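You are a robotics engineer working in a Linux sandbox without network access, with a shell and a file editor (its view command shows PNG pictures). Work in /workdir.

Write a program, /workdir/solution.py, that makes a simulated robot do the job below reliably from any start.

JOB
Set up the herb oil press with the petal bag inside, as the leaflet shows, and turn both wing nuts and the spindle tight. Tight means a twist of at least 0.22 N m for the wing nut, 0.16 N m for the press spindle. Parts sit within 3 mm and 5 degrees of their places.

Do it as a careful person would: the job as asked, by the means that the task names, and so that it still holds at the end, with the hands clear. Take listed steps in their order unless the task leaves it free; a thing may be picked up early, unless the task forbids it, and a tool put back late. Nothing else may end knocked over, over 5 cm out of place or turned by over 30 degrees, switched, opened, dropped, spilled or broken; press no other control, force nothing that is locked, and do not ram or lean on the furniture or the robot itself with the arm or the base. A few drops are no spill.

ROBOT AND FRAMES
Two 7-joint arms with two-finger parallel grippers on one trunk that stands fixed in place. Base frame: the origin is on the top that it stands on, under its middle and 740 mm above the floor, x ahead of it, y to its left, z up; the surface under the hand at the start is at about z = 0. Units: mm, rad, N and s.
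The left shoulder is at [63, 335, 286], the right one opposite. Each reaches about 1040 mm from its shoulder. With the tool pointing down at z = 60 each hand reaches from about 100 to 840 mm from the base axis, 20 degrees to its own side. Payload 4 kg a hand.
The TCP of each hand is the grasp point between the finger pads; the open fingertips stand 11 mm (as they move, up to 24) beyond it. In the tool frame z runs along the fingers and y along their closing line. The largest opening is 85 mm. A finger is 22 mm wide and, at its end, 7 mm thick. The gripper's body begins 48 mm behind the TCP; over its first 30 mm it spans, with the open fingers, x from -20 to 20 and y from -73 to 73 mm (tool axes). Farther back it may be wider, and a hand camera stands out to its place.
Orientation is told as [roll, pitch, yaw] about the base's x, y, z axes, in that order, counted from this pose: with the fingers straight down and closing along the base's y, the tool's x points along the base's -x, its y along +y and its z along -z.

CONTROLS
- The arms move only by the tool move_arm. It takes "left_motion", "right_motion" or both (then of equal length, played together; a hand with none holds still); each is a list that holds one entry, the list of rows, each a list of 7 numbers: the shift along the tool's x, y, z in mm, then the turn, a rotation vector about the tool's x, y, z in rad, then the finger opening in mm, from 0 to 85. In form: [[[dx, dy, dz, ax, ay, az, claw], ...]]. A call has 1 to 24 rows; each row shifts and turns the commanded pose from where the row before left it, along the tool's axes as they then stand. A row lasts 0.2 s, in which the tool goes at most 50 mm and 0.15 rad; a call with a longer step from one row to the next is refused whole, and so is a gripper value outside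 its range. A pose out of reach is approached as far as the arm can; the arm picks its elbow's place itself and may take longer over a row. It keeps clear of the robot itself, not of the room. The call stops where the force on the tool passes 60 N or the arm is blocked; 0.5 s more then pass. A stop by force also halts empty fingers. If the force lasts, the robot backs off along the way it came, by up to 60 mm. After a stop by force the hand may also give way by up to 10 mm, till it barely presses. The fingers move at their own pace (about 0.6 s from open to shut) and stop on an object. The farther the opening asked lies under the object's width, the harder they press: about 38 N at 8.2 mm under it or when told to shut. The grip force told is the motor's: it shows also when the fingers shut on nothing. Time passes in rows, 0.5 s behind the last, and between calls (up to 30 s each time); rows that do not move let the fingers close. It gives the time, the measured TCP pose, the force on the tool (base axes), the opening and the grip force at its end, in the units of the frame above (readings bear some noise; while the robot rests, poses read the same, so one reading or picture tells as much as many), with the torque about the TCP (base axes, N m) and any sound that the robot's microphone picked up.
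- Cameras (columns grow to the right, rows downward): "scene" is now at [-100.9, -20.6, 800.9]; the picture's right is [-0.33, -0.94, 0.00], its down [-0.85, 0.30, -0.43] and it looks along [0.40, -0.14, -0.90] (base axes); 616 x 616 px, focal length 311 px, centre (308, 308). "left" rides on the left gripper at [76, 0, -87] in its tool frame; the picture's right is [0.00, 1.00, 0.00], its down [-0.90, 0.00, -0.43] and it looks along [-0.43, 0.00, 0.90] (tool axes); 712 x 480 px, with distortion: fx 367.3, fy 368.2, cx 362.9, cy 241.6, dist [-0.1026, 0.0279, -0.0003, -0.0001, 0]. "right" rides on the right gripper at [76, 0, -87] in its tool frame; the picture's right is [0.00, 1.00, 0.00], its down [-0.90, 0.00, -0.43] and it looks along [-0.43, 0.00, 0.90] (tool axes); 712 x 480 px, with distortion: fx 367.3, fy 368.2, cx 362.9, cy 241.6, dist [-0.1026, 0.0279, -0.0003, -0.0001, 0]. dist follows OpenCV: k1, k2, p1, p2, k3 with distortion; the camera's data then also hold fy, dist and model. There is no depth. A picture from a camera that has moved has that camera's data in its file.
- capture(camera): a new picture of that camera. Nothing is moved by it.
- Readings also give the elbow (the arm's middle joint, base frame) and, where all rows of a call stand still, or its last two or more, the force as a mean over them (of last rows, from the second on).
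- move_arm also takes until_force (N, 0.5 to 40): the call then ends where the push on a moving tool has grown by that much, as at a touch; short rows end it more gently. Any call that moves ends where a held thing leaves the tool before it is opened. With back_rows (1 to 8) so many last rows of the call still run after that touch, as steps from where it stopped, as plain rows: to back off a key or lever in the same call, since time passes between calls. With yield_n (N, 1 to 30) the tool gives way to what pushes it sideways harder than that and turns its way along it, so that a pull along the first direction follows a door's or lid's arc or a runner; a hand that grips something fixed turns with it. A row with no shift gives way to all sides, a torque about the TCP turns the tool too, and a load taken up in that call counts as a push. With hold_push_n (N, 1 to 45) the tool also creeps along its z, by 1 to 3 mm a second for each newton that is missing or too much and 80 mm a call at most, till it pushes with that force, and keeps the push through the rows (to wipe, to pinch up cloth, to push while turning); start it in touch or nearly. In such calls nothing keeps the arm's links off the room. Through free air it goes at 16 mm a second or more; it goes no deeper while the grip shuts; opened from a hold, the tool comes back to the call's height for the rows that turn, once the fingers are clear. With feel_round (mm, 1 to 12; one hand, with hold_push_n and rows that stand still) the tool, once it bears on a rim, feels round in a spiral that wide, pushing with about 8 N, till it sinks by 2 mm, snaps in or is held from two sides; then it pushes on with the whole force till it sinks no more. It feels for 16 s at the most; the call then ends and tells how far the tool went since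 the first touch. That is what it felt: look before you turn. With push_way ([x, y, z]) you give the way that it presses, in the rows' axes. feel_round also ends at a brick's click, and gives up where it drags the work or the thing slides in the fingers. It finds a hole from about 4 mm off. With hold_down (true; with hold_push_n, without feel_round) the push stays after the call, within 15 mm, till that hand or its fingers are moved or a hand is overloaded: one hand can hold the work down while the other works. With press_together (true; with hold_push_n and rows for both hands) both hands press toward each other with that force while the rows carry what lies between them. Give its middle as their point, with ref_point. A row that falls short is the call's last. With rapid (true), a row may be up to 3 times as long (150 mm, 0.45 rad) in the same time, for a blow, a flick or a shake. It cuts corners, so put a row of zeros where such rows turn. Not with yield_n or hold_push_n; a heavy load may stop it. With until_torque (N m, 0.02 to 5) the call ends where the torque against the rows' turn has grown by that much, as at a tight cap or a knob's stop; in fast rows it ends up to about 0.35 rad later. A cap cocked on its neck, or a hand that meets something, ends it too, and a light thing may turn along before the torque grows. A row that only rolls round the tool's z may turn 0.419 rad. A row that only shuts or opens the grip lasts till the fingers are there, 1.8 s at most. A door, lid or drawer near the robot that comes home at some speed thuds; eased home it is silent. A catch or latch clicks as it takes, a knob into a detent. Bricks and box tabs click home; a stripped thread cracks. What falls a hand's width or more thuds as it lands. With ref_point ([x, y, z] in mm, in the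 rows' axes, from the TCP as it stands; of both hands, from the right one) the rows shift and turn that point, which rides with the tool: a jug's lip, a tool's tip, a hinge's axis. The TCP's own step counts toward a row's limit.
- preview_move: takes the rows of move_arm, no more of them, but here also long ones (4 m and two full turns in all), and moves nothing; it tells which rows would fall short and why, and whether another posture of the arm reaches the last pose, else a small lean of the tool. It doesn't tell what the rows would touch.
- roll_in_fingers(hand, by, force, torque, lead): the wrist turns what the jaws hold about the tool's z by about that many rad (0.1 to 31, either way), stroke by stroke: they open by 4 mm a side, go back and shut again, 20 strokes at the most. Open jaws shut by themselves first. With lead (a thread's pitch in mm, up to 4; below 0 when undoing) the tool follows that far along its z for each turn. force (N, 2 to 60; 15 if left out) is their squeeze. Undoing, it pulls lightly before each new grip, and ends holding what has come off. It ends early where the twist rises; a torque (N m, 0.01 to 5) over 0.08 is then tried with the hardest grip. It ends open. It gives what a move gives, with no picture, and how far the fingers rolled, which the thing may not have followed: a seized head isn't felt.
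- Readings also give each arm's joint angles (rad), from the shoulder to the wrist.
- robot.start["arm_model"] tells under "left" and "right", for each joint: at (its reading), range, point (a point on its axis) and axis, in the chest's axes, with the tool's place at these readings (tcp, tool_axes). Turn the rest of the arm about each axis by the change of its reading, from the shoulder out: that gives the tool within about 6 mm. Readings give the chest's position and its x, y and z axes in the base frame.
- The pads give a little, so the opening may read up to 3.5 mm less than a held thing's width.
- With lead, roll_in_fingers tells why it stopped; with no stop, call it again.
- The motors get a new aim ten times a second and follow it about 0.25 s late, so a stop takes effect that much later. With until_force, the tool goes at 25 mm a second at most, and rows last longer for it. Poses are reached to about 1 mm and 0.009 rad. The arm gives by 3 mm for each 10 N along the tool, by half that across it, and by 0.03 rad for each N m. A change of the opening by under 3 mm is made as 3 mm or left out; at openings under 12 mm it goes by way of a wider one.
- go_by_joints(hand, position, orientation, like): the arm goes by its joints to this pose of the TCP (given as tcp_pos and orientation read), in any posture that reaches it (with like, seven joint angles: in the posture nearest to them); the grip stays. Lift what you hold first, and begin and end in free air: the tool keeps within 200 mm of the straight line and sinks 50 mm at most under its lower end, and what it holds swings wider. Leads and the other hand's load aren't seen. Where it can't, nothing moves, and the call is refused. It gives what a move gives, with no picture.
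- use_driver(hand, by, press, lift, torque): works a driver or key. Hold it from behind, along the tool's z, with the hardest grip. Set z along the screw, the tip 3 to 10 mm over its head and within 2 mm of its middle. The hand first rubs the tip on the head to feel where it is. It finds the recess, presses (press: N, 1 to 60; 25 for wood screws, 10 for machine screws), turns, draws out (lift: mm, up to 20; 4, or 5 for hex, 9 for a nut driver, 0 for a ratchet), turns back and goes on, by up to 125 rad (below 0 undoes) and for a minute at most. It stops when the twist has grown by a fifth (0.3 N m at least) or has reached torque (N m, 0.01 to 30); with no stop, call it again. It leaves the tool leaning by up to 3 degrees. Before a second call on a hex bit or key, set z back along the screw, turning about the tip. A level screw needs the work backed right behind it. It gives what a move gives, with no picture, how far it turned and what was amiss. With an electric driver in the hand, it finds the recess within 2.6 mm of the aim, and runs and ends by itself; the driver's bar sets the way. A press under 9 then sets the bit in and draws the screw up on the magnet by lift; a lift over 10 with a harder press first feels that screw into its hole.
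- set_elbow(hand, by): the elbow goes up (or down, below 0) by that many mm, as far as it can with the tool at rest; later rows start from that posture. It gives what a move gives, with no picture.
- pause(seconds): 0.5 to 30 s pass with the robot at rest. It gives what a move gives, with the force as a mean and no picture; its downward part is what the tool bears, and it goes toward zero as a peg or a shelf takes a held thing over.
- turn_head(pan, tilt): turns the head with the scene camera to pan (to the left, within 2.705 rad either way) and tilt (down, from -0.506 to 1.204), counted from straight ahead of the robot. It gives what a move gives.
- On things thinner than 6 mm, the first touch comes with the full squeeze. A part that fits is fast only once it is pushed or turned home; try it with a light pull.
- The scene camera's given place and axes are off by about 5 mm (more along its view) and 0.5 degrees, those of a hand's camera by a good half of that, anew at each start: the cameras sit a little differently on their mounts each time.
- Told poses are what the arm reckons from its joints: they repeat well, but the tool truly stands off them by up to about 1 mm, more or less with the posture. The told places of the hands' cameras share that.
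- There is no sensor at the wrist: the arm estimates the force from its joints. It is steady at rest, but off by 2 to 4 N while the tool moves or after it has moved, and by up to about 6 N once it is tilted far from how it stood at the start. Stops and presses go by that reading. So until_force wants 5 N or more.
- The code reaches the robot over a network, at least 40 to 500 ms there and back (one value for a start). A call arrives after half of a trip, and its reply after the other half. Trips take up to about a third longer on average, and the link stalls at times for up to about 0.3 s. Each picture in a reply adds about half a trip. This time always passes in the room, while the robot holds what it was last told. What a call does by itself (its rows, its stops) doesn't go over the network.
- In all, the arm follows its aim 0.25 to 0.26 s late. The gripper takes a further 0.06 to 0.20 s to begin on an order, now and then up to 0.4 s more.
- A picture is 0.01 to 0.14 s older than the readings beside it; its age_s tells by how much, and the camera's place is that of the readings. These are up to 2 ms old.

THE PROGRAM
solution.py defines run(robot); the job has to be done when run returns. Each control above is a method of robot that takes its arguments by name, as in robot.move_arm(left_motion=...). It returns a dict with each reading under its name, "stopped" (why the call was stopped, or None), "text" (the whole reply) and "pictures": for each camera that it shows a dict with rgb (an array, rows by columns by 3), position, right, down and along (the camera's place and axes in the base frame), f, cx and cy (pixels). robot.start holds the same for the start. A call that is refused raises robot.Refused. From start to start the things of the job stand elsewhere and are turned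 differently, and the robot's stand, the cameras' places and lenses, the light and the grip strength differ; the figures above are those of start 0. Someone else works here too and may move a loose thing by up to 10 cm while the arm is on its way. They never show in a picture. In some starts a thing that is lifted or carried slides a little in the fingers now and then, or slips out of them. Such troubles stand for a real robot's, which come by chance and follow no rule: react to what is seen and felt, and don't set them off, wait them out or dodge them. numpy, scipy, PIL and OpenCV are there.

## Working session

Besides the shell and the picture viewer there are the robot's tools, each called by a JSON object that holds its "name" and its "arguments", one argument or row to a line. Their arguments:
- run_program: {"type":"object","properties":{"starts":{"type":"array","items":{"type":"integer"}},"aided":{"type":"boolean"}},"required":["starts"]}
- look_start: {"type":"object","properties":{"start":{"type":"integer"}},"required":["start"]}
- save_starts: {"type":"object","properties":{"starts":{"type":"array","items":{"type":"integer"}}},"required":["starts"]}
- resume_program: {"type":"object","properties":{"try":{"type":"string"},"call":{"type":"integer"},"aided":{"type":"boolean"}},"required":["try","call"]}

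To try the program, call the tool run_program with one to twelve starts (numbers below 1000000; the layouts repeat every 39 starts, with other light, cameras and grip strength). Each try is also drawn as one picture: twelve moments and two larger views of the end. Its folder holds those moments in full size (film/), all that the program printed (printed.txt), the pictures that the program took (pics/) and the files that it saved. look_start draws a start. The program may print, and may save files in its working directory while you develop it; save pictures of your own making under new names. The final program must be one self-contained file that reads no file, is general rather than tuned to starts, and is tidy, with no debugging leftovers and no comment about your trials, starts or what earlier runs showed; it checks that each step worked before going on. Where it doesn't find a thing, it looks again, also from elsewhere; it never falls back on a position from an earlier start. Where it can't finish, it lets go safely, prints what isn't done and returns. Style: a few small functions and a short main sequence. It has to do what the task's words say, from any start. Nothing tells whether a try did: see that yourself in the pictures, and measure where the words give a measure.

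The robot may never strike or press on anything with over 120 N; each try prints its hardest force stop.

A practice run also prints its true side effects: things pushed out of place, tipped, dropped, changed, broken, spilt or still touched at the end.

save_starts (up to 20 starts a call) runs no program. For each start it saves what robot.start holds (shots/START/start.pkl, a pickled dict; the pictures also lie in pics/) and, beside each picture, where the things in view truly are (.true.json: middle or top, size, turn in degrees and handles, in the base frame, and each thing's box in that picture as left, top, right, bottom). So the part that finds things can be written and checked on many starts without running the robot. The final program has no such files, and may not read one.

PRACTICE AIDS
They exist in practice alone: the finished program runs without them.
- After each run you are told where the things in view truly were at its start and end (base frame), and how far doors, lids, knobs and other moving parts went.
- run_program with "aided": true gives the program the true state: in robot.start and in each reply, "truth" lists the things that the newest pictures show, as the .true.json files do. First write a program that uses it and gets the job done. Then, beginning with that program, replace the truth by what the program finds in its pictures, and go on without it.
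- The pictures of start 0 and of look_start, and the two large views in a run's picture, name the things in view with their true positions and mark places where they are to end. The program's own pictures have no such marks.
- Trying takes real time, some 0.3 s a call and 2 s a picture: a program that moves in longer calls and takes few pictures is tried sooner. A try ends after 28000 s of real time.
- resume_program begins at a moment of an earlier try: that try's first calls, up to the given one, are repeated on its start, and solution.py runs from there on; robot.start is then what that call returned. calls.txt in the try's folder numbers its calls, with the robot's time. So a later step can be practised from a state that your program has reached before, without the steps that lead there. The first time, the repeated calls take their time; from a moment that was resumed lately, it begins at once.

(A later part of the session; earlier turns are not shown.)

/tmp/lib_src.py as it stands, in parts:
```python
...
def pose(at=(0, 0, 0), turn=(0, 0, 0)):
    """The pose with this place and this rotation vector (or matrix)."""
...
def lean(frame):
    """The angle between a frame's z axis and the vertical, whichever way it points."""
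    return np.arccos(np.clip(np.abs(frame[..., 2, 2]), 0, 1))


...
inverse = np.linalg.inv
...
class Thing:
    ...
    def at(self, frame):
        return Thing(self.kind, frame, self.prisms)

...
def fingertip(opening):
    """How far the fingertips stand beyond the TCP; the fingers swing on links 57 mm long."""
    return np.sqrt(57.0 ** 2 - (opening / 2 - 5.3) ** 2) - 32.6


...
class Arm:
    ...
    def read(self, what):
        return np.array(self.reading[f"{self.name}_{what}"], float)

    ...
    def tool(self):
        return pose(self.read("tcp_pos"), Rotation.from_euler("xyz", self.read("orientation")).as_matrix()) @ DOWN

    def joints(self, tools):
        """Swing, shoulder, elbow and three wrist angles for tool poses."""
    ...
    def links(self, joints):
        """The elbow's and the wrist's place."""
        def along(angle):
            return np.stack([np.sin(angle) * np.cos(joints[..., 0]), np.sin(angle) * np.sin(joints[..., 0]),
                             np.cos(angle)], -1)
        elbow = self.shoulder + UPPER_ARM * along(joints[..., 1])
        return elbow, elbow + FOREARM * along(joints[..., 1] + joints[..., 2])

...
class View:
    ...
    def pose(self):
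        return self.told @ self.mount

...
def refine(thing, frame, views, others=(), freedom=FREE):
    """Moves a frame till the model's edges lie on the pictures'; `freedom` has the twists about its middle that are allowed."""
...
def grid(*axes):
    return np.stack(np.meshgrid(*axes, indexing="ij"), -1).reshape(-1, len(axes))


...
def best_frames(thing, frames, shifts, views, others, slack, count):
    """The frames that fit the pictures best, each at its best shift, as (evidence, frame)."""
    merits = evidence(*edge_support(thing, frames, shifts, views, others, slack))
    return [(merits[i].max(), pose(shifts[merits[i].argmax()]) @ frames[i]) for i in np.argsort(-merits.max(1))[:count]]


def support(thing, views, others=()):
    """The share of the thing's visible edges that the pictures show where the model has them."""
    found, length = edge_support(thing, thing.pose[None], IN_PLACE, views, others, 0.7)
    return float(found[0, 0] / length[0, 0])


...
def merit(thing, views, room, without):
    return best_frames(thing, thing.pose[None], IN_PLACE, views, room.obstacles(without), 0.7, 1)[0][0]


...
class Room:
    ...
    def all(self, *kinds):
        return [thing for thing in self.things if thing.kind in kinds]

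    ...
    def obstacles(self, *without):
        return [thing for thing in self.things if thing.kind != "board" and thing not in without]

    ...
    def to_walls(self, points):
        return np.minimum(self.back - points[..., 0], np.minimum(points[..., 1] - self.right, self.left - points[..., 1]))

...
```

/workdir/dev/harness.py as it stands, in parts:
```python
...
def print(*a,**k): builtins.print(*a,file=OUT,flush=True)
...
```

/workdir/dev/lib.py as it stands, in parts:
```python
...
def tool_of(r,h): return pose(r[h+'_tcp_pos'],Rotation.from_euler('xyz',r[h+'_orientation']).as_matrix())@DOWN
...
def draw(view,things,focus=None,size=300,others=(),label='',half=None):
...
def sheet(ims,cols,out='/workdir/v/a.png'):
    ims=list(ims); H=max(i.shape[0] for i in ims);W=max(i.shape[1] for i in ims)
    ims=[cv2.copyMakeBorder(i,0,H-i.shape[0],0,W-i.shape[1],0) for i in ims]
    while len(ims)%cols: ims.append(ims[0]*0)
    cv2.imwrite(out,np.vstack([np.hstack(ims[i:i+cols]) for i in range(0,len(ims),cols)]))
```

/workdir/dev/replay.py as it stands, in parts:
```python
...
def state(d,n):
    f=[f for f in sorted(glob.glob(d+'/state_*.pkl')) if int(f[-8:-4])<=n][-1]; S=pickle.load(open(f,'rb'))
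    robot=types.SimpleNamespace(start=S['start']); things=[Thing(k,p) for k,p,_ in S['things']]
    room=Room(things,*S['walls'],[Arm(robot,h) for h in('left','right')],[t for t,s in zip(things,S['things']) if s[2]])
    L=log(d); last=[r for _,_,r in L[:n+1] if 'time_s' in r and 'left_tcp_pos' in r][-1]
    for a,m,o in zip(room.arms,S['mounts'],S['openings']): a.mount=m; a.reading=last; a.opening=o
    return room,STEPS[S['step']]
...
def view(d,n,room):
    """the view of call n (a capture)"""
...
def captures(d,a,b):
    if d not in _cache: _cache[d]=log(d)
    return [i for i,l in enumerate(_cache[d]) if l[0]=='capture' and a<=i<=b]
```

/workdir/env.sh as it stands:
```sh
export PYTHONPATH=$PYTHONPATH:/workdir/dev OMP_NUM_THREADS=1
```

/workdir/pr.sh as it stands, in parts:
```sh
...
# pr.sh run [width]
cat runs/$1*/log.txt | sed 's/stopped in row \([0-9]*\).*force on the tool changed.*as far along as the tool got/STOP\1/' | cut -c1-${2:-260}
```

```bash
cd /workdir; . ./env.sh; cat > dev/elbow.py <<'E'
from replay import *
for d in sorted(glob.glob('runs/'+sys.argv[1]+'*')):
    room,_=state(d,9999); L=log(d); o=f'{d[-7:]} walls {room.right:.0f} {room.left:.0f} {room.back:.0f}\n'; lim=float(sys.argv[2])
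    for a in room.arms:
        prev=None; wmin=(999,0)
        for i,(nm,k,r) in enumerate(L):
            if 'left_tcp_pos' not in r: continue
            a.reading=r; e=a.read('elbow'); off=np.linalg.norm(a.links(a.joints(a.tool))[0]-e); q=a.read('joint angles'); wmin=min(wmin,(round(float(room.to_walls(e))),i))
            if off>lim and prev is not None and prev[0]<lim and i>6: o+=f' {a.name[0]}#{i} {prev[0]:.0f}>{off:.0f} q{prev[1][:3].round(1)}>{q[:3].round(1)} wall{room.to_walls(e):.0f} z{e[2]:.0f}\n'
            prev=off,q
        o+=f' {a.name} nearest wall {wmin}\n'
    print(o,end='')
E
python3 dev/elbow.py 021 180
```

```text
_start1 walls -592 576 632
 l#254 108>213 q[ 0.7  0.6 -0.7]>[1.9 0.8 1.3] wall526 z588
 left nearest wall (111, 551)
 r#188 75>192 q[1.1 0.5 0.5]>[0.3 0.9 0.8] wall245 z531
 r#297 153>192 q[1.  0.8 0.8]>[0.9 1.  0.8] wall356 z507
 r#330 12>251 q[1.2 0.5 0.1]>[ 0.4  0.9 -1.3] wall272 z553
 r#372 178>195 q[0.5 0.9 0.9]>[0.5 1.  1. ] wall265 z512
 right nearest wall (59, 378)
start27 walls -532 648 760
 l#121 51>278 q[-0.2  0.6  0.3]>[1.  1.5 1.1] wall462 z322
 left nearest wall (179, 602)
 r#250 11>197 q[-0.   0.7  0.1]>[1.  1.2 0.9] wall489 z447
 r#295 55>216 q[1.1 0.6 0.4]>[ 0.2  0.9 -1.2] wall266 z547
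 r#354 179>327 q[0.9 1.  0.9]>[1.3 1.5 1.3] wall564 z323
 r#395 40>271 q[1.3 0.5 0.3]>[ 0.3  0.9 -1.4] wall304 z540
 right nearest wall (94, 350)
start35 walls -692 492 648
 left nearest wall (77, 112)
 r#402 1>225 q[0.8 0.1 0.1]>[-0.4  0.6 -1.6] wall263 z639
 r#404 5>243 q[ 0.6  0.1 -0.1]>[-0.4  0.6 -1.6] wall258 z628
 r#406 11>256 q[ 0.5  0.1 -0.2]>[-0.4  0.7 -1.7] wall256 z620
 r#408 14>274 q[ 0.4  0.1 -0.3]>[-0.4  0.7 -1.7] wall252 z608
 r#410 13>267 q[ 0.4  0.1 -0.3]>[-0.4  0.7 -1.7] wall251 z613
 r#412 15>282 q[ 0.4  0.1 -0.3]>[-0.4  0.7 -1.7] wall251 z602
 r#414 16>275 q[ 0.4  0.1 -0.4]>[-0.4  0.7 -1.7] wall252 z607
 r#416 13>267 q[ 0.4  0.1 -0.3]>[-0.4  0.7 -1.7] wall252 z613
 r#418 14>283 q[ 0.4  0.1 -0.4]>[-0.4  0.7 -1.7] wall249 z601
 r#420 14>281 q[ 0.4  0.1 -0.3]>[-0.4  0.7 -1.7] wall251 z602
 r#422 16>277 q[ 0.4  0.1 -0.4]>[-0.4  0.7 -1.7] wall251 z605
 r#424 13>267 q[ 0.4  0.1 -0.3]>[-0.4  0.7 -1.7] wall252 z612
 right nearest wall (100, 368)
_start4 walls -752 424 640
 left nearest wall (-22, 182)
 r#44 72>198 q[ 0.7  0.7 -0.4]>[ 0.4  0.9 -1. ] wall274 z554
 r#168 38>256 q[-0.8 -0.1 -0.6]>[-1.  -0.6 -1.2] wall556 z634
 r#201 62>410 q[-1.2 -0.2 -0.8]>[-1.3 -1.  -0.9] wall418 z522
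 right nearest wall (274, 44)
```

```bash
cd /workdir; . ./env.sh; for s in 1 27; do grep "^sight_base" runs/021_start$s/log.txt | sed 's/.*#\([0-9]*\).*err\(\[[^]]*\]\).*/\1\2/' | tr -s ' ' | tr '\n' ' '; echo; grep -o "mounts.*" runs/021_start$s/log.txt; done; grep "^  #35[3-8] " runs/021_start1/log.txt | cut -c1-175; grep "^twist\|^lower" runs/021_start27/log.txt runs/021_start1/log.txt | sed 's/.*txt://' | cut -c1-70 | tr -s ' ' | paste - - | head -20
```

```text
56[-0. 0.2 -0.3] 61[ 0.7 -0.1 -0.4] 74[0.6 0.3 0.1] 81[0.4 0.1 0.4] 134[0.5 0.3 0.5] 139[0.6 0.4 0.3] 154[ 0.4 0.1 -0.1] 159[ 0.2 0.2 -0.1] 175[ 0.6 0. -0.1] 182[ 0.7 0. -0.1] 199[ 0.2 -0.3 -0.3] 206[ 0.3 -0.3 -0.1] 223[ 0.6 0.3 -0.3] 228[ 0.7 -0.3 -0.2] 242[0.5 1. 0.2] 248[ 0.3 1.1 -0.1] 283[0.4 1.4 0. ] 317[ 0.4 -1.1 -0.3] 323[ 0.3 0.3 -0.3] 360[ 0.3 -0.6 -0.6] 
mounts [array([-2.1, -0.8, -0.6, -0.1,  0. ,  0. ]), array([-2.5, -0.9,  2.3,  0.2, -0.2, -0. ])] [11s]
54[ 0.8 -0.6 -0.1] 61[ 0.4 -0.7 -0.1] 110[-0.1 -0.8 -0.1] 115[-0.3 -1. -0.3] 130[ 0.2 -0.6 0.3] 137[ 0.2 -0.6 -0.1] 155[ 0.1 -0.9 -0.2] 162[ 0.1 -0.9 -0.2] 177[0.5 0.3 0.3] 182[0.7 0.1 0.1] 198[ 0.6 -0.2 0.1] 204[0.3 0.6 0.1] 219[0.6 0.9 0.4] 224[0.6 1. 0.4] 280[0.9 0.7 0.7] 288[-0.2 0.8 0.5] 325[0.5 1. 0.5] 383[0.6 0.7 0.3] 389[0.6 0.6 0.3] 424[0.5 0.6 0.6] 
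mounts [array([-2.6,  3. ,  5.7,  0.1,  0.1,  0. ]), array([-0.2, -0.6,  3.1,  0.1,  0. ,  0. ])] [15s]
  #353 t743.9 r 9 {'until_torque': 0.33} p[237.6,72.4,157.4] o[0.0,0.0,-2.775] F[2.2,3.3,0.7] Tz-0.15 op21/20.4 g0.1 q[1.6,0.5,0.6,1.8,-0.4,1.0,-0.4] stopped in row 8 (right h
  #354 t744.7 r 1  p[238.8,72.0,157.5] o[-0.009,-0.006,-2.859] F[1.3,3.1,1.3] Tz-0.04 op21/20.4 g0.3 q[1.6,0.5,0.7,1.8,-0.4,1.0,-0.5]   [1.5|928]
  #355 t745.5 r 1  p[238.8,72.2,157.5] o[-0.009,-0.004,-2.932] F[1.4,2.5,1.5] Tz0.13 op21/23.2 g4.7 q[1.6,0.5,0.7,1.8,-0.4,1.0,-0.6]   [2.4|931]
  #356 t746.2 r 1  p[238.9,72.3,157.4] o[-0.009,-0.002,-3.002] F[1.0,3.2,1.1] Tz0.43 op21/25.6 g10.4 q[1.6,0.5,0.7,1.8,-0.4,1.0,-0.6]   [2.2|933]
  #357 t747.0 r 1  p[238.7,72.0,157.3] o[-0.01,-0.005,-3.072] F[1.7,2.7,0.0] Tz0.91 op21/26.8 g13.0 q[1.6,0.5,0.7,1.8,-0.4,1.0,-0.7]   [2.3|935]
  #358 t748.0 r 2  p[238.6,71.5,157.8] o[-0.005,-0.005,-2.597] F[0.1,3.2,1.9] Tz-0.01 op34/34.0 g0.2 q[1.4,0.5,0.3,1.8,-0.2,0.9,-0.4]   [2.4|938]
lower #58 calls 4 off [0.2 0.2 2.2] F[ 0.2 1.6 -1.2] [327. 46. 27.]	lower #112 calls 2 off [-0.2 -0.1 -0. ] F[-1.3 2.3 1.1] [326. 45. 
lower #134 calls 4 off [ 0.6 0.4 -4.2] F[-0.5 -0.8 -1.2] [327. 46. 	lower #159 calls 4 off [-0.2 -0.2 -0.8] F[-0.3 0.5 1.1] [326. 45. 
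lower #179 calls 2 off [ 0. -0.4 -0.3] F[-1.7 -1.3 2.6] [396. 38. 	lower #201 calls 3 off [-0.4 -0. -0. ] F[0. 0.3 3. ] [257. 54. 86.
lower #221 calls 2 off [ 0. 0.5 -0.8] F[-1.6 -0.9 4.6] [327. 46. 1	lower #241 calls 2 off [-0.3 0.7 0.2] F[-1. 0.3 1.5] [ 570. -371.
lower #262 calls 2 off [-0.2 -0.3 0.2] F[-1.6 -0.3 4.6] [ 570. -342.	lower #284 calls 4 off [-0.7 0.3 0.5] F[-1.4 -0.8 3.3] [396. 38. 1
twist_rises #322 True calls 4 T 0.60 [0s]	lower #345 calls 3 off [ 0.1 -0.1 0.3] F[-1. -0.5 1.5] [ 570. -372.
lower #366 calls 2 off [0.1 0.7 0.8] F[-1.3 0.1 1.6] [ 570. -341. 	lower #385 calls 2 off [-0.6 0.8 0.6] F[-1. 0.1 1.5] [256. 54. 1
twist_rises #421 True calls 3 T 0.57 [0s]	lower #443 calls 2 off [1. 0.4 2. ] F[1. 0.5 1.8] [ 460. -188. 52.
lower #58 calls 2 off [ 0.1 -0.4 0.6] F[0.6 0.8 0.2] [238. 2. 25.]	lower #78 calls 4 off [ 0.1 -0.7 -0.1] F[-1.2 1.2 0.3] [239. 2. 4
lower #98 calls 2 off [ 0.1 -0.4 -2.5] F[-2. -0.1 2.1] [450. 318. 2	lower #119 calls 3 off [0.3 0.3 2.8] F[-1.2 0.7 0.4] [450. 378. 20.
lower #136 calls 2 off [-0. 0.5 -3.5] F[-0.2 1.2 -0.8] [239. 2. 	lower #156 calls 2 off [ 0.4 0.2 -1. ] F[0.7 1.3 2.3] [240. 2. 80.
lower #179 calls 4 off [-0.2 -0.1 -0.6] F[2.5 4.7 2. ] [238. -68. 85.	lower #203 calls 4 off [-0.9 0.1 0.2] F[-1. 4.3 1.6] [238. 72. 
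lower #225 calls 2 off [-0.3 -0.1 0. ] F[ 1.8 4.1 -0.3] [238. 2. 1	lower #244 calls 2 off [ 0.2 -1.4 1.2] F[-0.4 -2.7 0.7] [238. -68. 1
twist_rises #280 True calls 3 T 0.73 [0s]	lower #300 calls 2 off [0.8 0.7 0. ] F[1.5 0.8 3.2] [ 451. -401. 11.
lower #319 calls 2 off [-0.5 1.4 1. ] F[2.1 5.4 3. ] [238. 72. 143.	twist_rises #357 True calls 4 T 0.91 [0s]
lower #388 calls 4 off [-0.1 0.5 0.1] F[-1.3 4.6 1.5] [ 387. -285.	lower #480 calls 4 off [-0.2 0.4 0.7] F[-2.5 3.6 0.5] [ 358. -238.
```

```bash
cd /workdir; . ./env.sh; cat > /tmp/t18.py <<'E'
from replay import *
d='runs/021_start35'; room,step=state(d,160); th=room.all('piston')[0]; ims=[]
for n in captures(d,156,198):
    v=view(d,n,room); t=[t for t in v.truth if 'piston' in t['name']]; print(n,t and (t[0]['centre'],t[0]['tilt']),v.tool[:3,3])
    ims.append(cv2.resize(draw(v,[]),None,fx=.55,fy=.55))
sheet(ims,3)
L=log(d)
for i in range(161,176):
    r=L[i][2]; t=[t for t in r.get('truth') or [] if 'piston' in t['name']]
    if 'left_tcp_pos' in r and t: print(i,r['left_tcp_pos'],r['left_opening'],r['left_grasp_force'],np.round(np.array(t[0]['centre'])-r['left_tcp_pos'],1),t[0]['tilt'],r['left_force'])
E
python3 /tmp/t18.py
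```

```text
158 ([418.0, 226.0, 29.0], 17) [441.  226.8 101.5]
166 ([244.0, -103.0, 123.0], 17) [238.8 -98.4 164.5]
194 ([444.0, 238.0, 57.0], 54) [429.8 227.7  91.5]
161 [427.8, 225.7, 58.4] 36.0 0.0 [ -9.8   0.3 -29.4] 17 [0.6, -0.7, 1.6]
162 [427.6, 225.7, 58.3] 19.9 19.4 [ -8.6  -0.7 -29.3] 17 [1.0, -0.5, 1.0]
163 [427.5, 225.7, 103.7] 19.9 18.9 [ -6.5   2.3 -42.7] 6 [0.1, 0.5, -1.3]
164 [427.4, 225.5, 103.2] 19.9 19.3 [ -6.4   2.5 -42.2] 6 [-0.1, 0.5, -0.4]
165 [238.8, -98.4, 164.5] 19.9 19.9 [  5.2  -4.6 -42.5] 17 [0.7, -1.2, -0.5]
167 [239.0, -99.0, 145.1] 19.6 19.5 [ 14.  -12.  -39.1] 33 [1.0, -0.2, 5.8]
168 [237.4, -97.9, 140.4] 19.6 19.6 [ 16.6 -14.1 -35.4] 47 [0.5, -0.9, 3.9]
169 [238.6, -98.5, 140.3] 19.6 19.4 [ 16.4 -13.5 -35.3] 47 [0.0, -1.1, 2.1]
170 [238.5, -98.4, 128.0] 19.6 19.1 [ 19.5 -16.6 -30. ] 65 [0.1, -1.5, 2.7]
171 [235.7, -98.5, 127.3] 19.6 19.6 [ 20.3 -16.5 -29.3] 67 [0.1, -0.5, 1.9]
172 [238.9, -101.1, 127.6] 19.6 19.2 [ 20.1 -16.9 -28.6] 67 [0.7, 0.9, 1.6]
173 [238.6, -96.2, 127.3] 19.6 19.1 [ 20.4 -16.8 -29.3] 68 [0.2, 0.2, 2.1]
174 [240.0, -100.1, 127.7] 19.6 19.4 [ 20.  -15.9 -28.7] 68 [-0.8, -0.1, 1.5]
175 [236.3, -99.6, 127.1] 19.6 19.5 [ 19.7 -16.4 -28.1] 68 [-0.4, 0.0, 1.9]
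```

View /workdir/v/a.png

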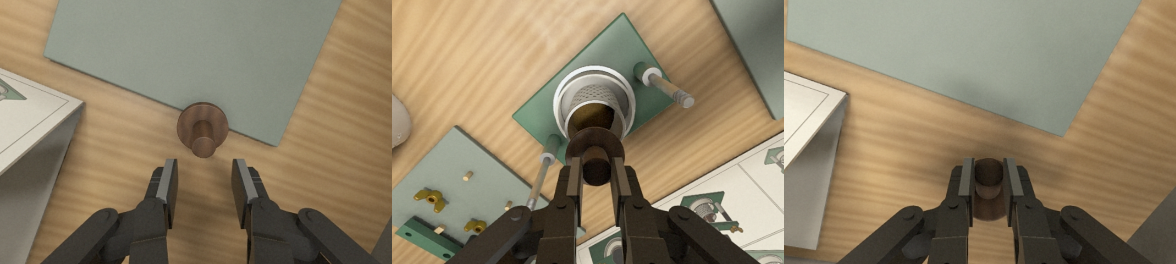

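```bash
cd /workdir; . ./env.sh; cat > /tmp/t19.py <<'E'
from replay import *
d='runs/021_start35'; room,step=state(d,160); th=room.all('piston')[0]; L=log(d)
V=[view(d,n,room) for n in captures(d,150,158)]; th.pose=refine(th,th.pose,V,room.obstacles(th)); grasp=inverse(th.pose)@tool_of(L[162][2],'left'); ims=[]
for n in (166,194):
    v=view(d,n,room); tool=v.tool; t=[t for t in v.truth if 'piston' in t['name']][0]; th.pose=tool@inverse(grasp); others=room.obstacles(th)
    pads=pose((fingertip(20)-10)*Z)
    turns=np.array([tool@pads@pose(turn=a*Y)@inverse(grasp@pads) for a in np.linspace(-1.2,1.2,25)])
    slides=grid(np.arange(-12,13,1.5),[0],np.arange(-6,24,1.5))@tool[:3,:3].T
    fr=np.array([(*tool[:3,0],0,0,0),(*tool[:3,2],0,0,0),(0,0,0,*tool[:3,1])])
    G=best_frames(th,turns,slides,[v],others,1,8); print('expected',merit(th,[v],room,th),support(th,[v],others)); ims.append(draw(v,[th],th,240,half=70,label='exp'))
    F=[th.at(refine(th,f,[v],others,fr)) for _,f in G]; F.sort(key=lambda f:-merit(f,[v],room,th))
    for f in F[:4]: print(n,f'{merit(f,[v],room,th):.0f} {support(f,[v],others):.2f}',f.middle-t['centre'],np.degrees(lean(f.pose)).round(),t['tilt']); ims.append(draw(v,[f],th,240,half=70))
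sheet(ims,5)
E
python3 /tmp/t19.py
```

```text
expected -5.439872263893328 0.3164120819383102
166 89 0.86 [ 1.82 -0.84 -4.4 ] 15.0 17
166 68 0.59 [-26.05  22.91   8.97] 47.0 17
166 62 0.57 [-24.83  21.85  -0.08] 36.0 17
166 58 0.55 [-24.43  21.51  -0.37] 38.0 17
expected -26.411230918428515 0.1848572621276653
194 58 0.92 [-0.08  0.56  0.62] 54.0 54
194 58 0.92 [-0.08  0.56  0.62] 54.0 54
194 58 0.92 [-0.11  0.54  0.68] 54.0 54
194 58 0.92 [-0.11  0.55  0.67] 54.0 54
```

View /workdir/v/a.png

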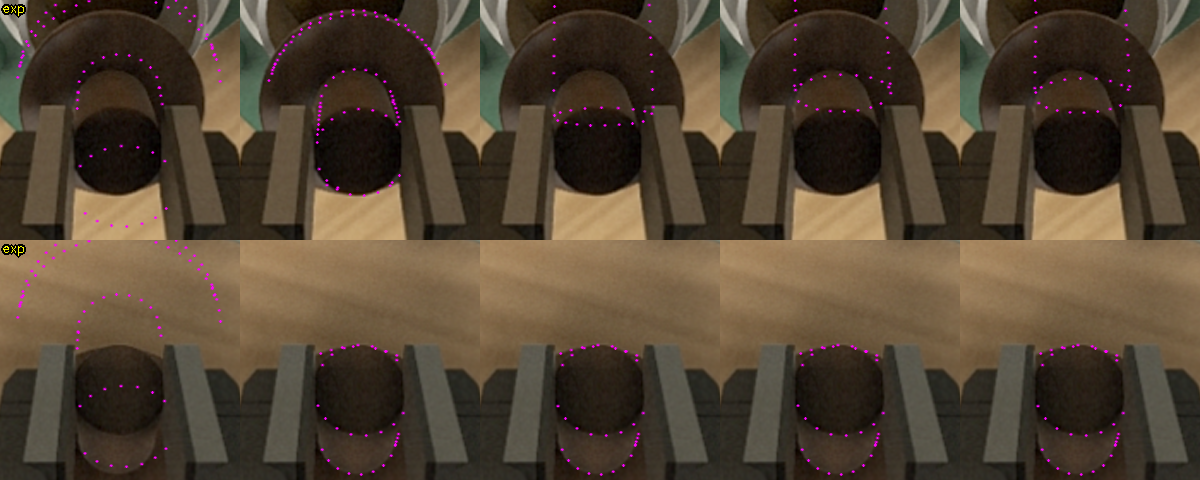

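```bash
cd /workdir; . ./env.sh; cat > /tmp/t20.py <<'E'
from replay import *
for d,a,b in (('runs/021_start1',351,358),('runs/021_start1',275,281),('runs/021_start27',316,323),('runs/021_start27',416,422),('runs/021_start35',423,429)):
    L=log(d); o=''
    for i in range(a,b+1):
        r=L[i][2]; p=np.array(r['right_tcp_pos']); h='right' if 'right_motion' in L[i][1] else 'left'; p=np.array(r[h+'_tcp_pos'])
        t=min([t for t in r['truth'] if 'nut' in t['name']],key=lambda t:np.linalg.norm(t['centre']-p))
        o+=f" [{'S' if r['stopped'] else ''}{np.degrees(r[h+'_orientation'][2]):.0f} n{t['yaw']} T{r[h+'_torque'][2]} o{r[h+'_opening']}]"
    print(o)
print(L[425][2]['stopped'] or L[426][2]['stopped'])
E
python3 /tmp/t20.py
```

```text
 [155 n-171.0 T-0.04 o21.2] [-16 n-172.0 T-0.09 o21.2] [S-159 n50.0 T-0.15 o20.4] [-164 n50.0 T-0.04 o20.4] [-168 n50.0 T0.13 o23.2] [-172 n50.0 T0.43 o25.6] [-176 n48.0 T0.91 o26.8] [-149 n47.0 T-0.01 o34.0]
 [22 n52.0 T0.0 o21.6] [-149 n52.0 T0.05 o21.6] [S69 n-80.0 T0.03 o20.4] [65 n-80.0 T0.12 o21.2] [61 n-80.0 T0.41 o23.6] [57 n-81.0 T0.73 o25.6] [84 n-81.0 T0.06 o34.0]
 [136 n168.0 T-0.06 o21.1] [-35 n168.0 T-0.05 o21.1] [S-168 n40.0 T0.0 o21.1] [-173 n40.0 T0.08 o21.1] [-177 n40.0 T0.17 o22.6] [179 n39.0 T0.43 o24.1] [174 n35.0 T0.6 o24.8] [-158 n35.0 T0.05 o34.0]
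 [151 n-175.0 T0.15 o21.1] [-19 n-175.0 T0.03 o20.7] [S-154 n55.0 T0.04 o20.7] [-159 n55.0 T0.01 o21.1] [-163 n55.0 T0.36 o23.7] [-167 n52.0 T0.57 o24.1] [-140 n52.0 T-0.02 o34.0]
 [131 n167.0 T0.06 o21.6] [-40 n167.0 T-0.03 o21.1] [S-177 n33.0 T-0.01 o20.4] [178 n33.0 T0.01 o21.1] [174 n33.0 T0.08 o24.0] [170 n31.0 T0.48 o24.8] [-162 n31.0 T0.17 o34.0]
stopped in row 8 (right hand): the torque grew by the amount asked; the commanded pose is now the measured one
```

```bash
cd /workdir && wc -l src/*.py dev/hooks.py && cat src/01_shapes.py src/02_arm.py
```

```text
  250 src/01_shapes.py
  151 src/02_arm.py
  388 src/03_vision.py
  332 src/04_plan.py
  450 src/05_job.py
   54 dev/hooks.py
 1625 total
"""Sets up the herb oil press as its leaflet shows, then turns both wing nuts and the spindle tight.

Every thing is a small solid model.  The models are fitted to the cameras' pictures, and grasps and
paths are planned among them.  Units are mm, rad, N and N m; a pose is a 4 x 4 matrix in the base frame.
"""
from collections import Counter
from contextlib import suppress
from dataclasses import dataclass, field, replace
from functools import cached_property
from itertools import product

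import cv2
import numpy as np
from scipy import ndimage
from scipy.optimize import least_squares
from scipy.spatial.transform import Rotation

X, Y, Z = np.eye(3)


class Trouble(Exception):
    """A step did not go as planned."""


# ---------------------------------------------------------------- poses

def pose(at=(0, 0, 0), turn=(0, 0, 0)):
    """The pose with this place and this rotation vector (or matrix)."""
    result = np.eye(4)
    turn = np.asarray(turn, float)
    result[:3, :3] = turn if turn.ndim == 2 else cv2.Rodrigues(turn)[0]
    result[:3, 3] = at
    return result


def moved(frame, points):
    """Points of a frame (or of many frames) in the axes that the frame is given in."""
    return np.asarray(points) @ np.swapaxes(frame[..., :3, :3], -1, -2) + frame[..., None, :3, 3]


def rotation(frame):
    return Rotation.from_matrix(frame[..., :3, :3]).as_rotvec()


def unit(vectors):
    return vectors / (np.linalg.norm(vectors, axis=-1, keepdims=True) + 1e-12)


def apart(a, b):
    return float(np.linalg.norm(a[:3, 3] - b[:3, 3]))


def lean(frame):
    """The angle between a frame's z axis and the vertical, whichever way it points."""
    return np.arccos(np.clip(np.abs(frame[..., 2, 2]), 0, 1))


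def raised(frame, by):
    return pose(by * Z) @ frame


inverse = np.linalg.inv


# ---------------------------------------------------------------- solid models

class Prism:
    """A convex outline, or a circle with a bore, drawn out along z."""

    def __init__(self, low, high, radius=0, bore=0, outline=None, frame=None, colour=None):
        self.low, self.high, self.radius, self.bore, self.colour = low, high, radius, bore, colour
        self.frame = pose() if frame is None else frame
        self.round = outline is None
        self.outline = polygon(radius, 28) if self.round else np.array(outline, float)
        sides = unit(np.roll(self.outline, -1, axis=0) - self.outline)
        self.normals = np.c_[sides[:, 1], -sides[:, 0]]
        self.offsets = (self.normals * self.outline).sum(1)
        self.corners = moved(self.frame, [(*xy, z) for z in (low, high) for xy in self.outline])

    def distance(self, points):
        local = (points - self.frame[:3, 3]) @ self.frame[:3, :3]
        if self.round:
            reach = np.hypot(local[..., 0], local[..., 1])
            side = np.maximum(reach - self.radius, self.bore - reach) if self.bore else reach - self.radius
        else:
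            side = (local[..., :2] @ self.normals.T - self.offsets).max(-1)
        end = np.maximum(self.low - local[..., 2], local[..., 2] - self.high)
        return np.where((side > 0) & (end > 0), np.hypot(side, end), np.maximum(side, end))

    def hides(self, points, eyes, skin=0.25):
        """Whether the lines from points to eyes pass through the solid."""
        start = (points - self.frame[:3, 3]) @ self.frame[:3, :3]
        way = (eyes - points) @ self.frame[:3, :3] + 1e-6
        low, high = ((z - start[..., 2]) / way[..., 2] for z in (self.low + skin, self.high - skin))
        enter, leave = np.maximum(np.minimum(low, high), 0), np.minimum(np.maximum(low, high), 1)
        if not self.round:
            rates = way[..., :2] @ self.normals.T
            crossings = (self.offsets - skin - start[..., :2] @ self.normals.T) / rates
            return (np.maximum(enter, np.where(rates < 0, crossings, 0).max(-1))
                    < np.minimum(leave, np.where(rates > 0, crossings, 1).min(-1)))
        speed = way[..., 0] ** 2 + way[..., 1] ** 2
        nearest = -(start[..., 0] * way[..., 0] + start[..., 1] * way[..., 1]) / speed
        miss = start[..., 0] ** 2 + start[..., 1] ** 2 - nearest ** 2 * speed
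        wall, bore = (np.sqrt(np.maximum(radius ** 2 - miss, 0) / speed)
                      for radius in (self.radius - skin, self.bore and self.bore + skin))
        enter, leave = np.maximum(enter - nearest, -wall), np.minimum(leave - nearest, wall)
        return (enter < leave) & ((enter < -bore) | (leave > bore))

    @cached_property
    def creases(self):
        """The sharp edges, cut into short pieces."""
        counts = {radius: int(np.clip(2 * radius, 10, 64)) for radius in (self.radius, self.bore) if radius}
        loops = [polygon(radius / np.cos(np.pi / count), count) for radius, count in counts.items()]
        lines = [((*a, z), (*b, z)) for loop in loops or [self.outline] for z in (self.low, self.high)
                 for a, b in zip(loop, np.roll(loop, -1, axis=0))]
        if not self.round:
            lines += [((*xy, self.low), (*xy, self.high)) for xy in self.outline]
        return np.vstack([pieces(*ends) for ends in lines]) if not self.round else np.array(lines)

    def edges(self, eyes):
        """For each eye, the two ends of each piece of the sharp edges and of the round side's outline."""
        lines = np.broadcast_to(self.creases, (len(eyes), *self.creases.shape))
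        if self.round:
            local = (eyes - self.frame[:3, 3]) @ self.frame[:3, :3]
            spread = np.arccos(np.minimum(self.radius / np.hypot(local[:, 0], local[:, 1]), 1))
            angles = np.arctan2(local[:, 1], local[:, 0]) + np.array([spread, -spread])
            feet = self.radius * np.stack([np.cos(angles), np.sin(angles), 0 * angles], -1)
            lines = np.concatenate([lines, *(feet[:, :, None, None] + pieces(self.low * Z, self.high * Z))], 1)
        return lines @ self.frame[:3, :3].T + self.frame[:3, 3]


def pieces(a, b):
    points = np.linspace(a, b, int(np.clip(np.linalg.norm(np.subtract(a, b)) / 3.5, 1, 24)) + 1)
    return np.stack([points[:-1], points[1:]], 1)


def polygon(radius, count):
    angles = np.arange(count) * 2 * np.pi / count
    return radius * np.c_[np.cos(angles), np.sin(angles)]


def block(length, width, low, high, x=0, y=0, colour=None):
    outline = np.array([(-1, -1), (1, -1), (1, 1), (-1, 1)]) * (length / 2, width / 2)
    return Prism(low, high, outline=outline + (x, y), colour=colour)


def rod(radius, low, high, x=0, y=0, bore=0, colour=None):
    return Prism(low, high, radius, bore, frame=pose((x, y, 0)), colour=colour)


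def upright(outline, thickness, yaw=0.0, colour=None):
    """An outline in the x-z plane, drawn out along y."""
    return Prism(-thickness / 2, thickness / 2, outline=outline, colour=colour,
                 frame=pose(turn=yaw * Z) @ pose(turn=np.pi / 2 * X))


POST_X, POST_TOP, SHOULDER_TOP, BOARD_TOP, HOLDER_TOP = 70, 140, 61, 9, 28
HOLDER = pose((85, 40, BOARD_TOP))
WING = [(7, 1.3), (20.6, 9.2), (20.6, 20.6), (17.8, 22.4), (13.6, 22.4), (7, 11.2)]
SHAPES = {
    "base": [block(179.8, 119.6, 0, 10.3, colour="green"), rod(50.7, 10.3, 16, bore=45.9),
             *(rod(radius, low, high, x) for x in (-POST_X, POST_X)
               for radius, low, high in ((9, 10.3, SHOULDER_TOP), (3.95, SHOULDER_TOP, 137), (3, 137, POST_TOP)))],
    "dish": [rod(45, 0, 26, bore=42, colour="white"), rod(42, 0, 3.5, colour="white"), rod(23, 3.5, 10, colour="white")],
    "cylinder": [rod(28.9, 0, 63.8, bore=25.9, colour="dark")],
    "bag": [rod(22, 4.5, 31.5, colour="yellow"), rod(18.5, 0.5, 35.5, colour="yellow")],
    "piston": [rod(22.5, 0, 2.5), rod(25, 2.5, 10, colour="brown"), rod(10, 10, 46, colour="brown")],
    "sleeve": [rod(8.9, 0, 49.7, bore=4.2, colour="dark")],
    "crossbar": [block(171.9, 29.8, 0, 13.9, colour="green"), rod(6.4, 0, 13.9),
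                 *(rod(4.6, 0, 13.9, x) for x in (-POST_X, POST_X))],
    "nut": [rod(8.7, 0, 11.6, bore=3.9, colour="yellow"), *(upright(WING, 4.6, yaw, "yellow") for yaw in (0, np.pi))],
    "spindle": [rod(5.8, 0, 56), rod(10, 56, 64.3, colour="dark"),
                Prism(64.3, 81.7, outline=polygon(23.5, 6), colour="dark"), rod(18, 81.7, 83.5, colour="dark")],
    "board": [block(270, 240, 0, BOARD_TOP, colour="board")],
    "holder": [rod(16, 0, HOLDER_TOP, bore=6.8)],
    "pegs": [*(rod(3.5, BOARD_TOP, 23, x, 75) for x in (-75, 0)),
             *(block(10, 60, BOARD_TOP, 17, x, -80) for x in (-40, 40))],
    "column": [rod(55, 0, 330)],
    "idle arm": [rod(58, 250, 770), rod(85, 470, 870, 270)],
    "leaflet": [upright([(-96.5, 0), (96.5, 0), (0, 265)], 420)],
}


class Thing:
    """A solid model at a pose."""

    def __init__(self, kind, frame, prisms=None):
        self.kind, self.pose, self.prisms = kind, frame, prisms or SHAPES[kind]
        self.corners = np.vstack([prism.corners for prism in self.prisms])
        self.centre = (self.corners.min(0) + self.corners.max(0)) / 2
        self.radius = np.linalg.norm(self.corners - self.centre, axis=1).max()

    def at(self, frame):
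        return Thing(self.kind, frame, self.prisms)

    def skin(self):
        """Points along the sharp edges."""
        return np.vstack([moved(prism.frame, prism.creases[::3, 0]) for prism in self.prisms])

    @property
    def middle(self):
        return moved(self.pose, [self.centre])[0]

    def hides(self, points, eye):
        """Whether the thing stands between points and an eye."""
        rays, aim = unit(points - eye), self.middle - eye
        hidden = (rays @ aim) ** 2 > aim @ aim - self.radius ** 2
        if hidden.any():
            local, eye = moved(inverse(self.pose), points[hidden]), moved(inverse(self.pose), [eye])
            hidden[hidden] = np.any([prism.hides(local, eye) for prism in self.prisms], 0)
        return hidden

    def distance(self, points, within=40.0):
        """How far points are from the solid (negative inside); exact only up to `within`."""
        local = (points - self.pose[:3, 3]) @ self.pose[:3, :3]
        result = np.full(local.shape[:-1], within)
        for prism in self.prisms:
            near = ((local > prism.corners.min(0) - within) & (local < prism.corners.max(0) + within)).all(-1)
            if near.any():
                result[near] = np.minimum(result[near], prism.distance(local[near]))
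        return result


def distance(things, points, within=40.0):
    result = np.full(np.shape(points)[:-1], within)
    for thing in things:
        result = np.minimum(result, thing.distance(points, within))
    return result


def fingertip(opening):
    """How far the fingertips stand beyond the TCP; the fingers swing on links 57 mm long."""
    return np.sqrt(57.0 ** 2 - (opening / 2 - 5.3) ** 2) - 32.6


def hand_spheres(opening):
    """The hand as rows of x, y, z and radius in the tool frame; the finger pads are bare points."""
    tip, y = fingertip(opening), opening / 2
    finger = [(x, y + out, tip - back, 0) for x in np.linspace(-11, 11, 7) for out in (0, 6.5)
              for back in (0, 4, 8, 13, 19, 25, 31, 37) if abs(x) == 11 or back == 0 or out == 0 and x == 0]
    finger += [(x, y + 9, tip - back, 3.5) for x in (-4, 4) for back in (10, 16, 22, 28, 34, 40)]
    finger += [(x, y + out, tip - back, 7) for x in (-9, 0, 9) for out, back in ((7, 45), (16, 49), (25, 52))]
    knuckle = np.array([56 + 0.08 * opening, -62 - 0.27 * opening])
    finger += [(x, *(share * knuckle + (1 - share) * np.array([y + 25, tip - 52])), 9)
               for x in (-7, 7) for share in (0.33, 0.67, 1)]
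    body = [(x, side, -64, 16) for x in (-6, 6) for side in (-18, 0, 18)] + [(0, side, -85, 22) for side in (-22, 22)]
    body += [(0, 0, z, 44) for z in range(-120, -330, -35)]
    body += [(-42, side, z, 16) for side in (-8, 8) for z in (-93, -109)]
    body += [(79, 0, -98, 22), (52, 0, -113, 12)] + [(60, side, -152, 24) for side in (-28, 0, 28)]
    return np.array(finger + [(x, -side, z, r) for x, side, z, r in finger] + body)


# ---------------------------------------------------------------- the arms

UPPER_ARM, FOREARM, HAND_LENGTH = 420.8, 314.3, 309.5
DOWN = pose(turn=np.pi * Y)
JOINT_LIMITS = np.array([(-2.2, 2.2), (-1.2, 1.6), (0.35, 2.47), (-1.5, 1.5), (0.3, 1.92), (-2.85, 2.85)])
WIDE_OPEN = 85
CAMERA, SIGHT = np.array([76, 0, -87]), np.array([-0.43, 0, 0.9])


def line(a, b, step=45.0, turn_step=0.14):
    """Poses along the straight way from a to b, without a."""
    turn = rotation(inverse(a) @ b)
    count = int(max(1, np.ceil(apart(a, b) / step), np.ceil(np.linalg.norm(turn) / turn_step)))
    return [pose(a[:3, 3] + share * (b[:3, 3] - a[:3, 3]), a[:3, :3] @ pose(turn=share * turn)[:3, :3])
            for share in np.arange(1, count + 1) / count]


class Arm:
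    """One arm.  It is planned for as a six-joint arm whose elbow stays up."""

    def __init__(self, robot, name):
        self.robot, self.name = robot, name
        self.shoulder = np.add(robot.start["chest position"], robot.start["arm_model"][name]["point"][1])
        self.side = np.sign(self.shoulder[1])
        self.home = pose((*self.shoulder[:2] + 260 * X[:2], 490), np.pi * Z) @ DOWN
        self.idle = Thing("idle arm", pose(self.shoulder * (1, 1, 0)))
        self.reading, self.opening, self.mount, self.load = robot.start, WIDE_OPEN, pose(), None

    def read(self, what):
        return np.array(self.reading[f"{self.name}_{what}"], float)

    @property
    def tool(self):
        return pose(self.read("tcp_pos"), Rotation.from_euler("xyz", self.read("orientation")).as_matrix()) @ DOWN

    def joints(self, tools):
        """Swing, shoulder, elbow and three wrist angles for tool poses."""
        wrist = tools[..., :3, 3] - HAND_LENGTH * tools[..., :3, 2] - self.shoulder
        swing = np.arctan2(wrist[..., 1], wrist[..., 0])
        elbow = np.arccos(np.clip(((wrist ** 2).sum(-1) - UPPER_ARM ** 2 - FOREARM ** 2)
                                  / (2 * UPPER_ARM * FOREARM), -1, 1))
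        shoulder = (np.arctan2(np.hypot(wrist[..., 0], wrist[..., 1]), wrist[..., 2])
                    - np.arctan2(FOREARM * np.sin(elbow), UPPER_ARM + FOREARM * np.cos(elbow)))
        forearm = Rotation.from_euler("ZY", np.c_[swing.ravel(), (shoulder + elbow).ravel()]).inv().as_matrix()
        rest = forearm.reshape(swing.shape + (3, 3)) @ tools[..., :3, :3] * (-1, -1, 1)
        return np.stack([swing, shoulder, elbow, np.arctan2(rest[..., 1, 2], rest[..., 0, 2]),
                         np.arccos(np.clip(rest[..., 2, 2], -1, 1)), np.arctan2(rest[..., 2, 1], -rest[..., 2, 0])], -1)

    def present_joints(self):
        """The joints of the present pose, with the roll on the side of its range where the wrist truly is."""
        joints = self.joints(self.tool)
        joints[5] += 2 * np.pi * np.round((self.side * self.read("joint angles")[6] - joints[5]) / (2 * np.pi))
        return joints

    def reaches(self, tools):
        joints = self.joints(tools)
        return ((joints > JOINT_LIMITS[:, 0]) & (joints < JOINT_LIMITS[:, 1])).all(-1)

    def links(self, joints):
        """The elbow's and the wrist's place."""
        def along(angle):
            return np.stack([np.sin(angle) * np.cos(joints[..., 0]), np.sin(angle) * np.sin(joints[..., 0]),
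                             np.cos(angle)], -1)
        elbow = self.shoulder + UPPER_ARM * along(joints[..., 1])
        return elbow, elbow + FOREARM * along(joints[..., 1] + joints[..., 2])

    def tool_at(self, joints):
        turn = (Rotation.from_euler("ZY", (joints[0], joints[1] + joints[2]))
                * Rotation.from_euler("ZYZ", joints[3:] + (0, 0, np.pi))).as_matrix()
        return pose(self.links(joints)[1] + HAND_LENGTH * turn[:, 2], turn)

    def swing(self, start, end):
        """Poses along the way on which all joints turn evenly, in steps that fit a row."""
        fine = np.array([self.tool_at(start + share * (end - start)) for share in np.linspace(0, 1, 21)])
        steps = inverse(fine[:-1]) @ fine[1:]
        rows = np.maximum(np.linalg.norm(steps[:, :3, 3], axis=1) / 45, np.linalg.norm(rotation(steps), axis=1) / 0.135)
        rows = np.r_[0, np.cumsum(rows + 1e-9)]
        shares = np.interp(np.linspace(0, rows[-1], int(rows[-1]) + 2)[1:], rows, np.linspace(0, 1, 21))
        return [self.tool_at(start + share * (end - start)) for share in shares]

    def rows(self, tools):
        tools = np.array([self.tool, *tools])
        steps = inverse(tools[:-1]) @ tools[1:]
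        return np.c_[steps[:, :3, 3], rotation(steps), np.full(len(steps), self.opening)].tolist()

    def call(self, control, **arguments):
        try:
            self.reading = getattr(self.robot, control)(**arguments)
        except self.robot.Refused as refusal:
            raise Trouble(f"{control} was refused: {refusal}") from None
        return self.reading["stopped"]

    def move(self, tools, **how):
        """Takes the tool through these poses; gives the reason if that was cut short."""
        for first in range(0, len(tools), 24):
            stopped = self.call("move_arm", **{f"{self.name}_motion": [self.rows(tools[first:first + 24])]}, **how)
            if stopped:
                return stopped
        return None

    def follow(self, tools):
        """Moves through free air."""
        stopped = self.move(tools)
        if stopped or apart(self.tool, tools[-1]) > 12:
            raise Trouble(f"the {self.name} arm did not get through: {stopped or 'it fell short'}")

    def straight(self, goal, step=30.0):
        self.follow(line(self.tool, goal, step))

    def settle(self, goal, tip=(0, 0, 0)):
        """Brings a point of the tool as near to its place at a goal as the arm can; it moves in whole millimetres."""
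        self.straight(goal, 15)
        for _ in range(2):
            off = (moved(goal, [tip]) - moved(self.tool, [tip]))[0]
            if np.abs(off * (1, 1, 0.7)).max() > 0.6:
                self.follow([pose(np.round(off)) @ self.tool])

    def grip(self, opening):
        self.opening = float(np.clip(opening, 0, WIDE_OPEN))
        self.move([self.tool])
        return float(self.read("opening"))

    def roll(self, angle, then=None, **how):
        """Rolls the tool about its z; the fingers may then be given another opening."""
        count = int(np.ceil(abs(angle) / 0.41))
        rows = [[0, 0, 0, 0, 0, angle / count, self.opening]] * count
        if then is not None:
            self.opening = then
            rows.append([0, 0, 0, 0, 0, 0, then])
        return self.call("move_arm", **{f"{self.name}_motion": [rows]}, **how)

    def look(self):
        picture = self.robot.capture(camera=self.name)["pictures"][self.name]
        return View(picture, self.mount, hand_model(self.tool, self.read("opening")))

    def unfold(self):
        """Draws the hand up and in, and brings the arm home in the posture that it is planned for."""
        self.move(line(self.tool, raised(self.tool, 40)))
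        self.move(line(self.tool, pose((380, np.clip(self.tool[1, 3], -450, 450), 390), self.tool[:3, :3])))
        swing, shoulder, elbow, *wrist = self.joints(self.home)
        like = [-self.side * swing, shoulder, 0, elbow, self.side * wrist[0], wrist[1], self.side * wrist[2]]
        self.call("go_by_joints", hand=self.name, position=self.home[:3, 3].tolist(), orientation=[0, 0, np.pi],
                  like=[float(angle) for angle in like])

    def raise_elbow(self):
        """Brings the elbow back up if it has wandered to a side."""
        off = np.linalg.norm(self.links(self.joints(self.tool))[0] - self.read("elbow"))
        if off > 60:
            self.call("set_elbow", hand=self.name, by=float(off))
```

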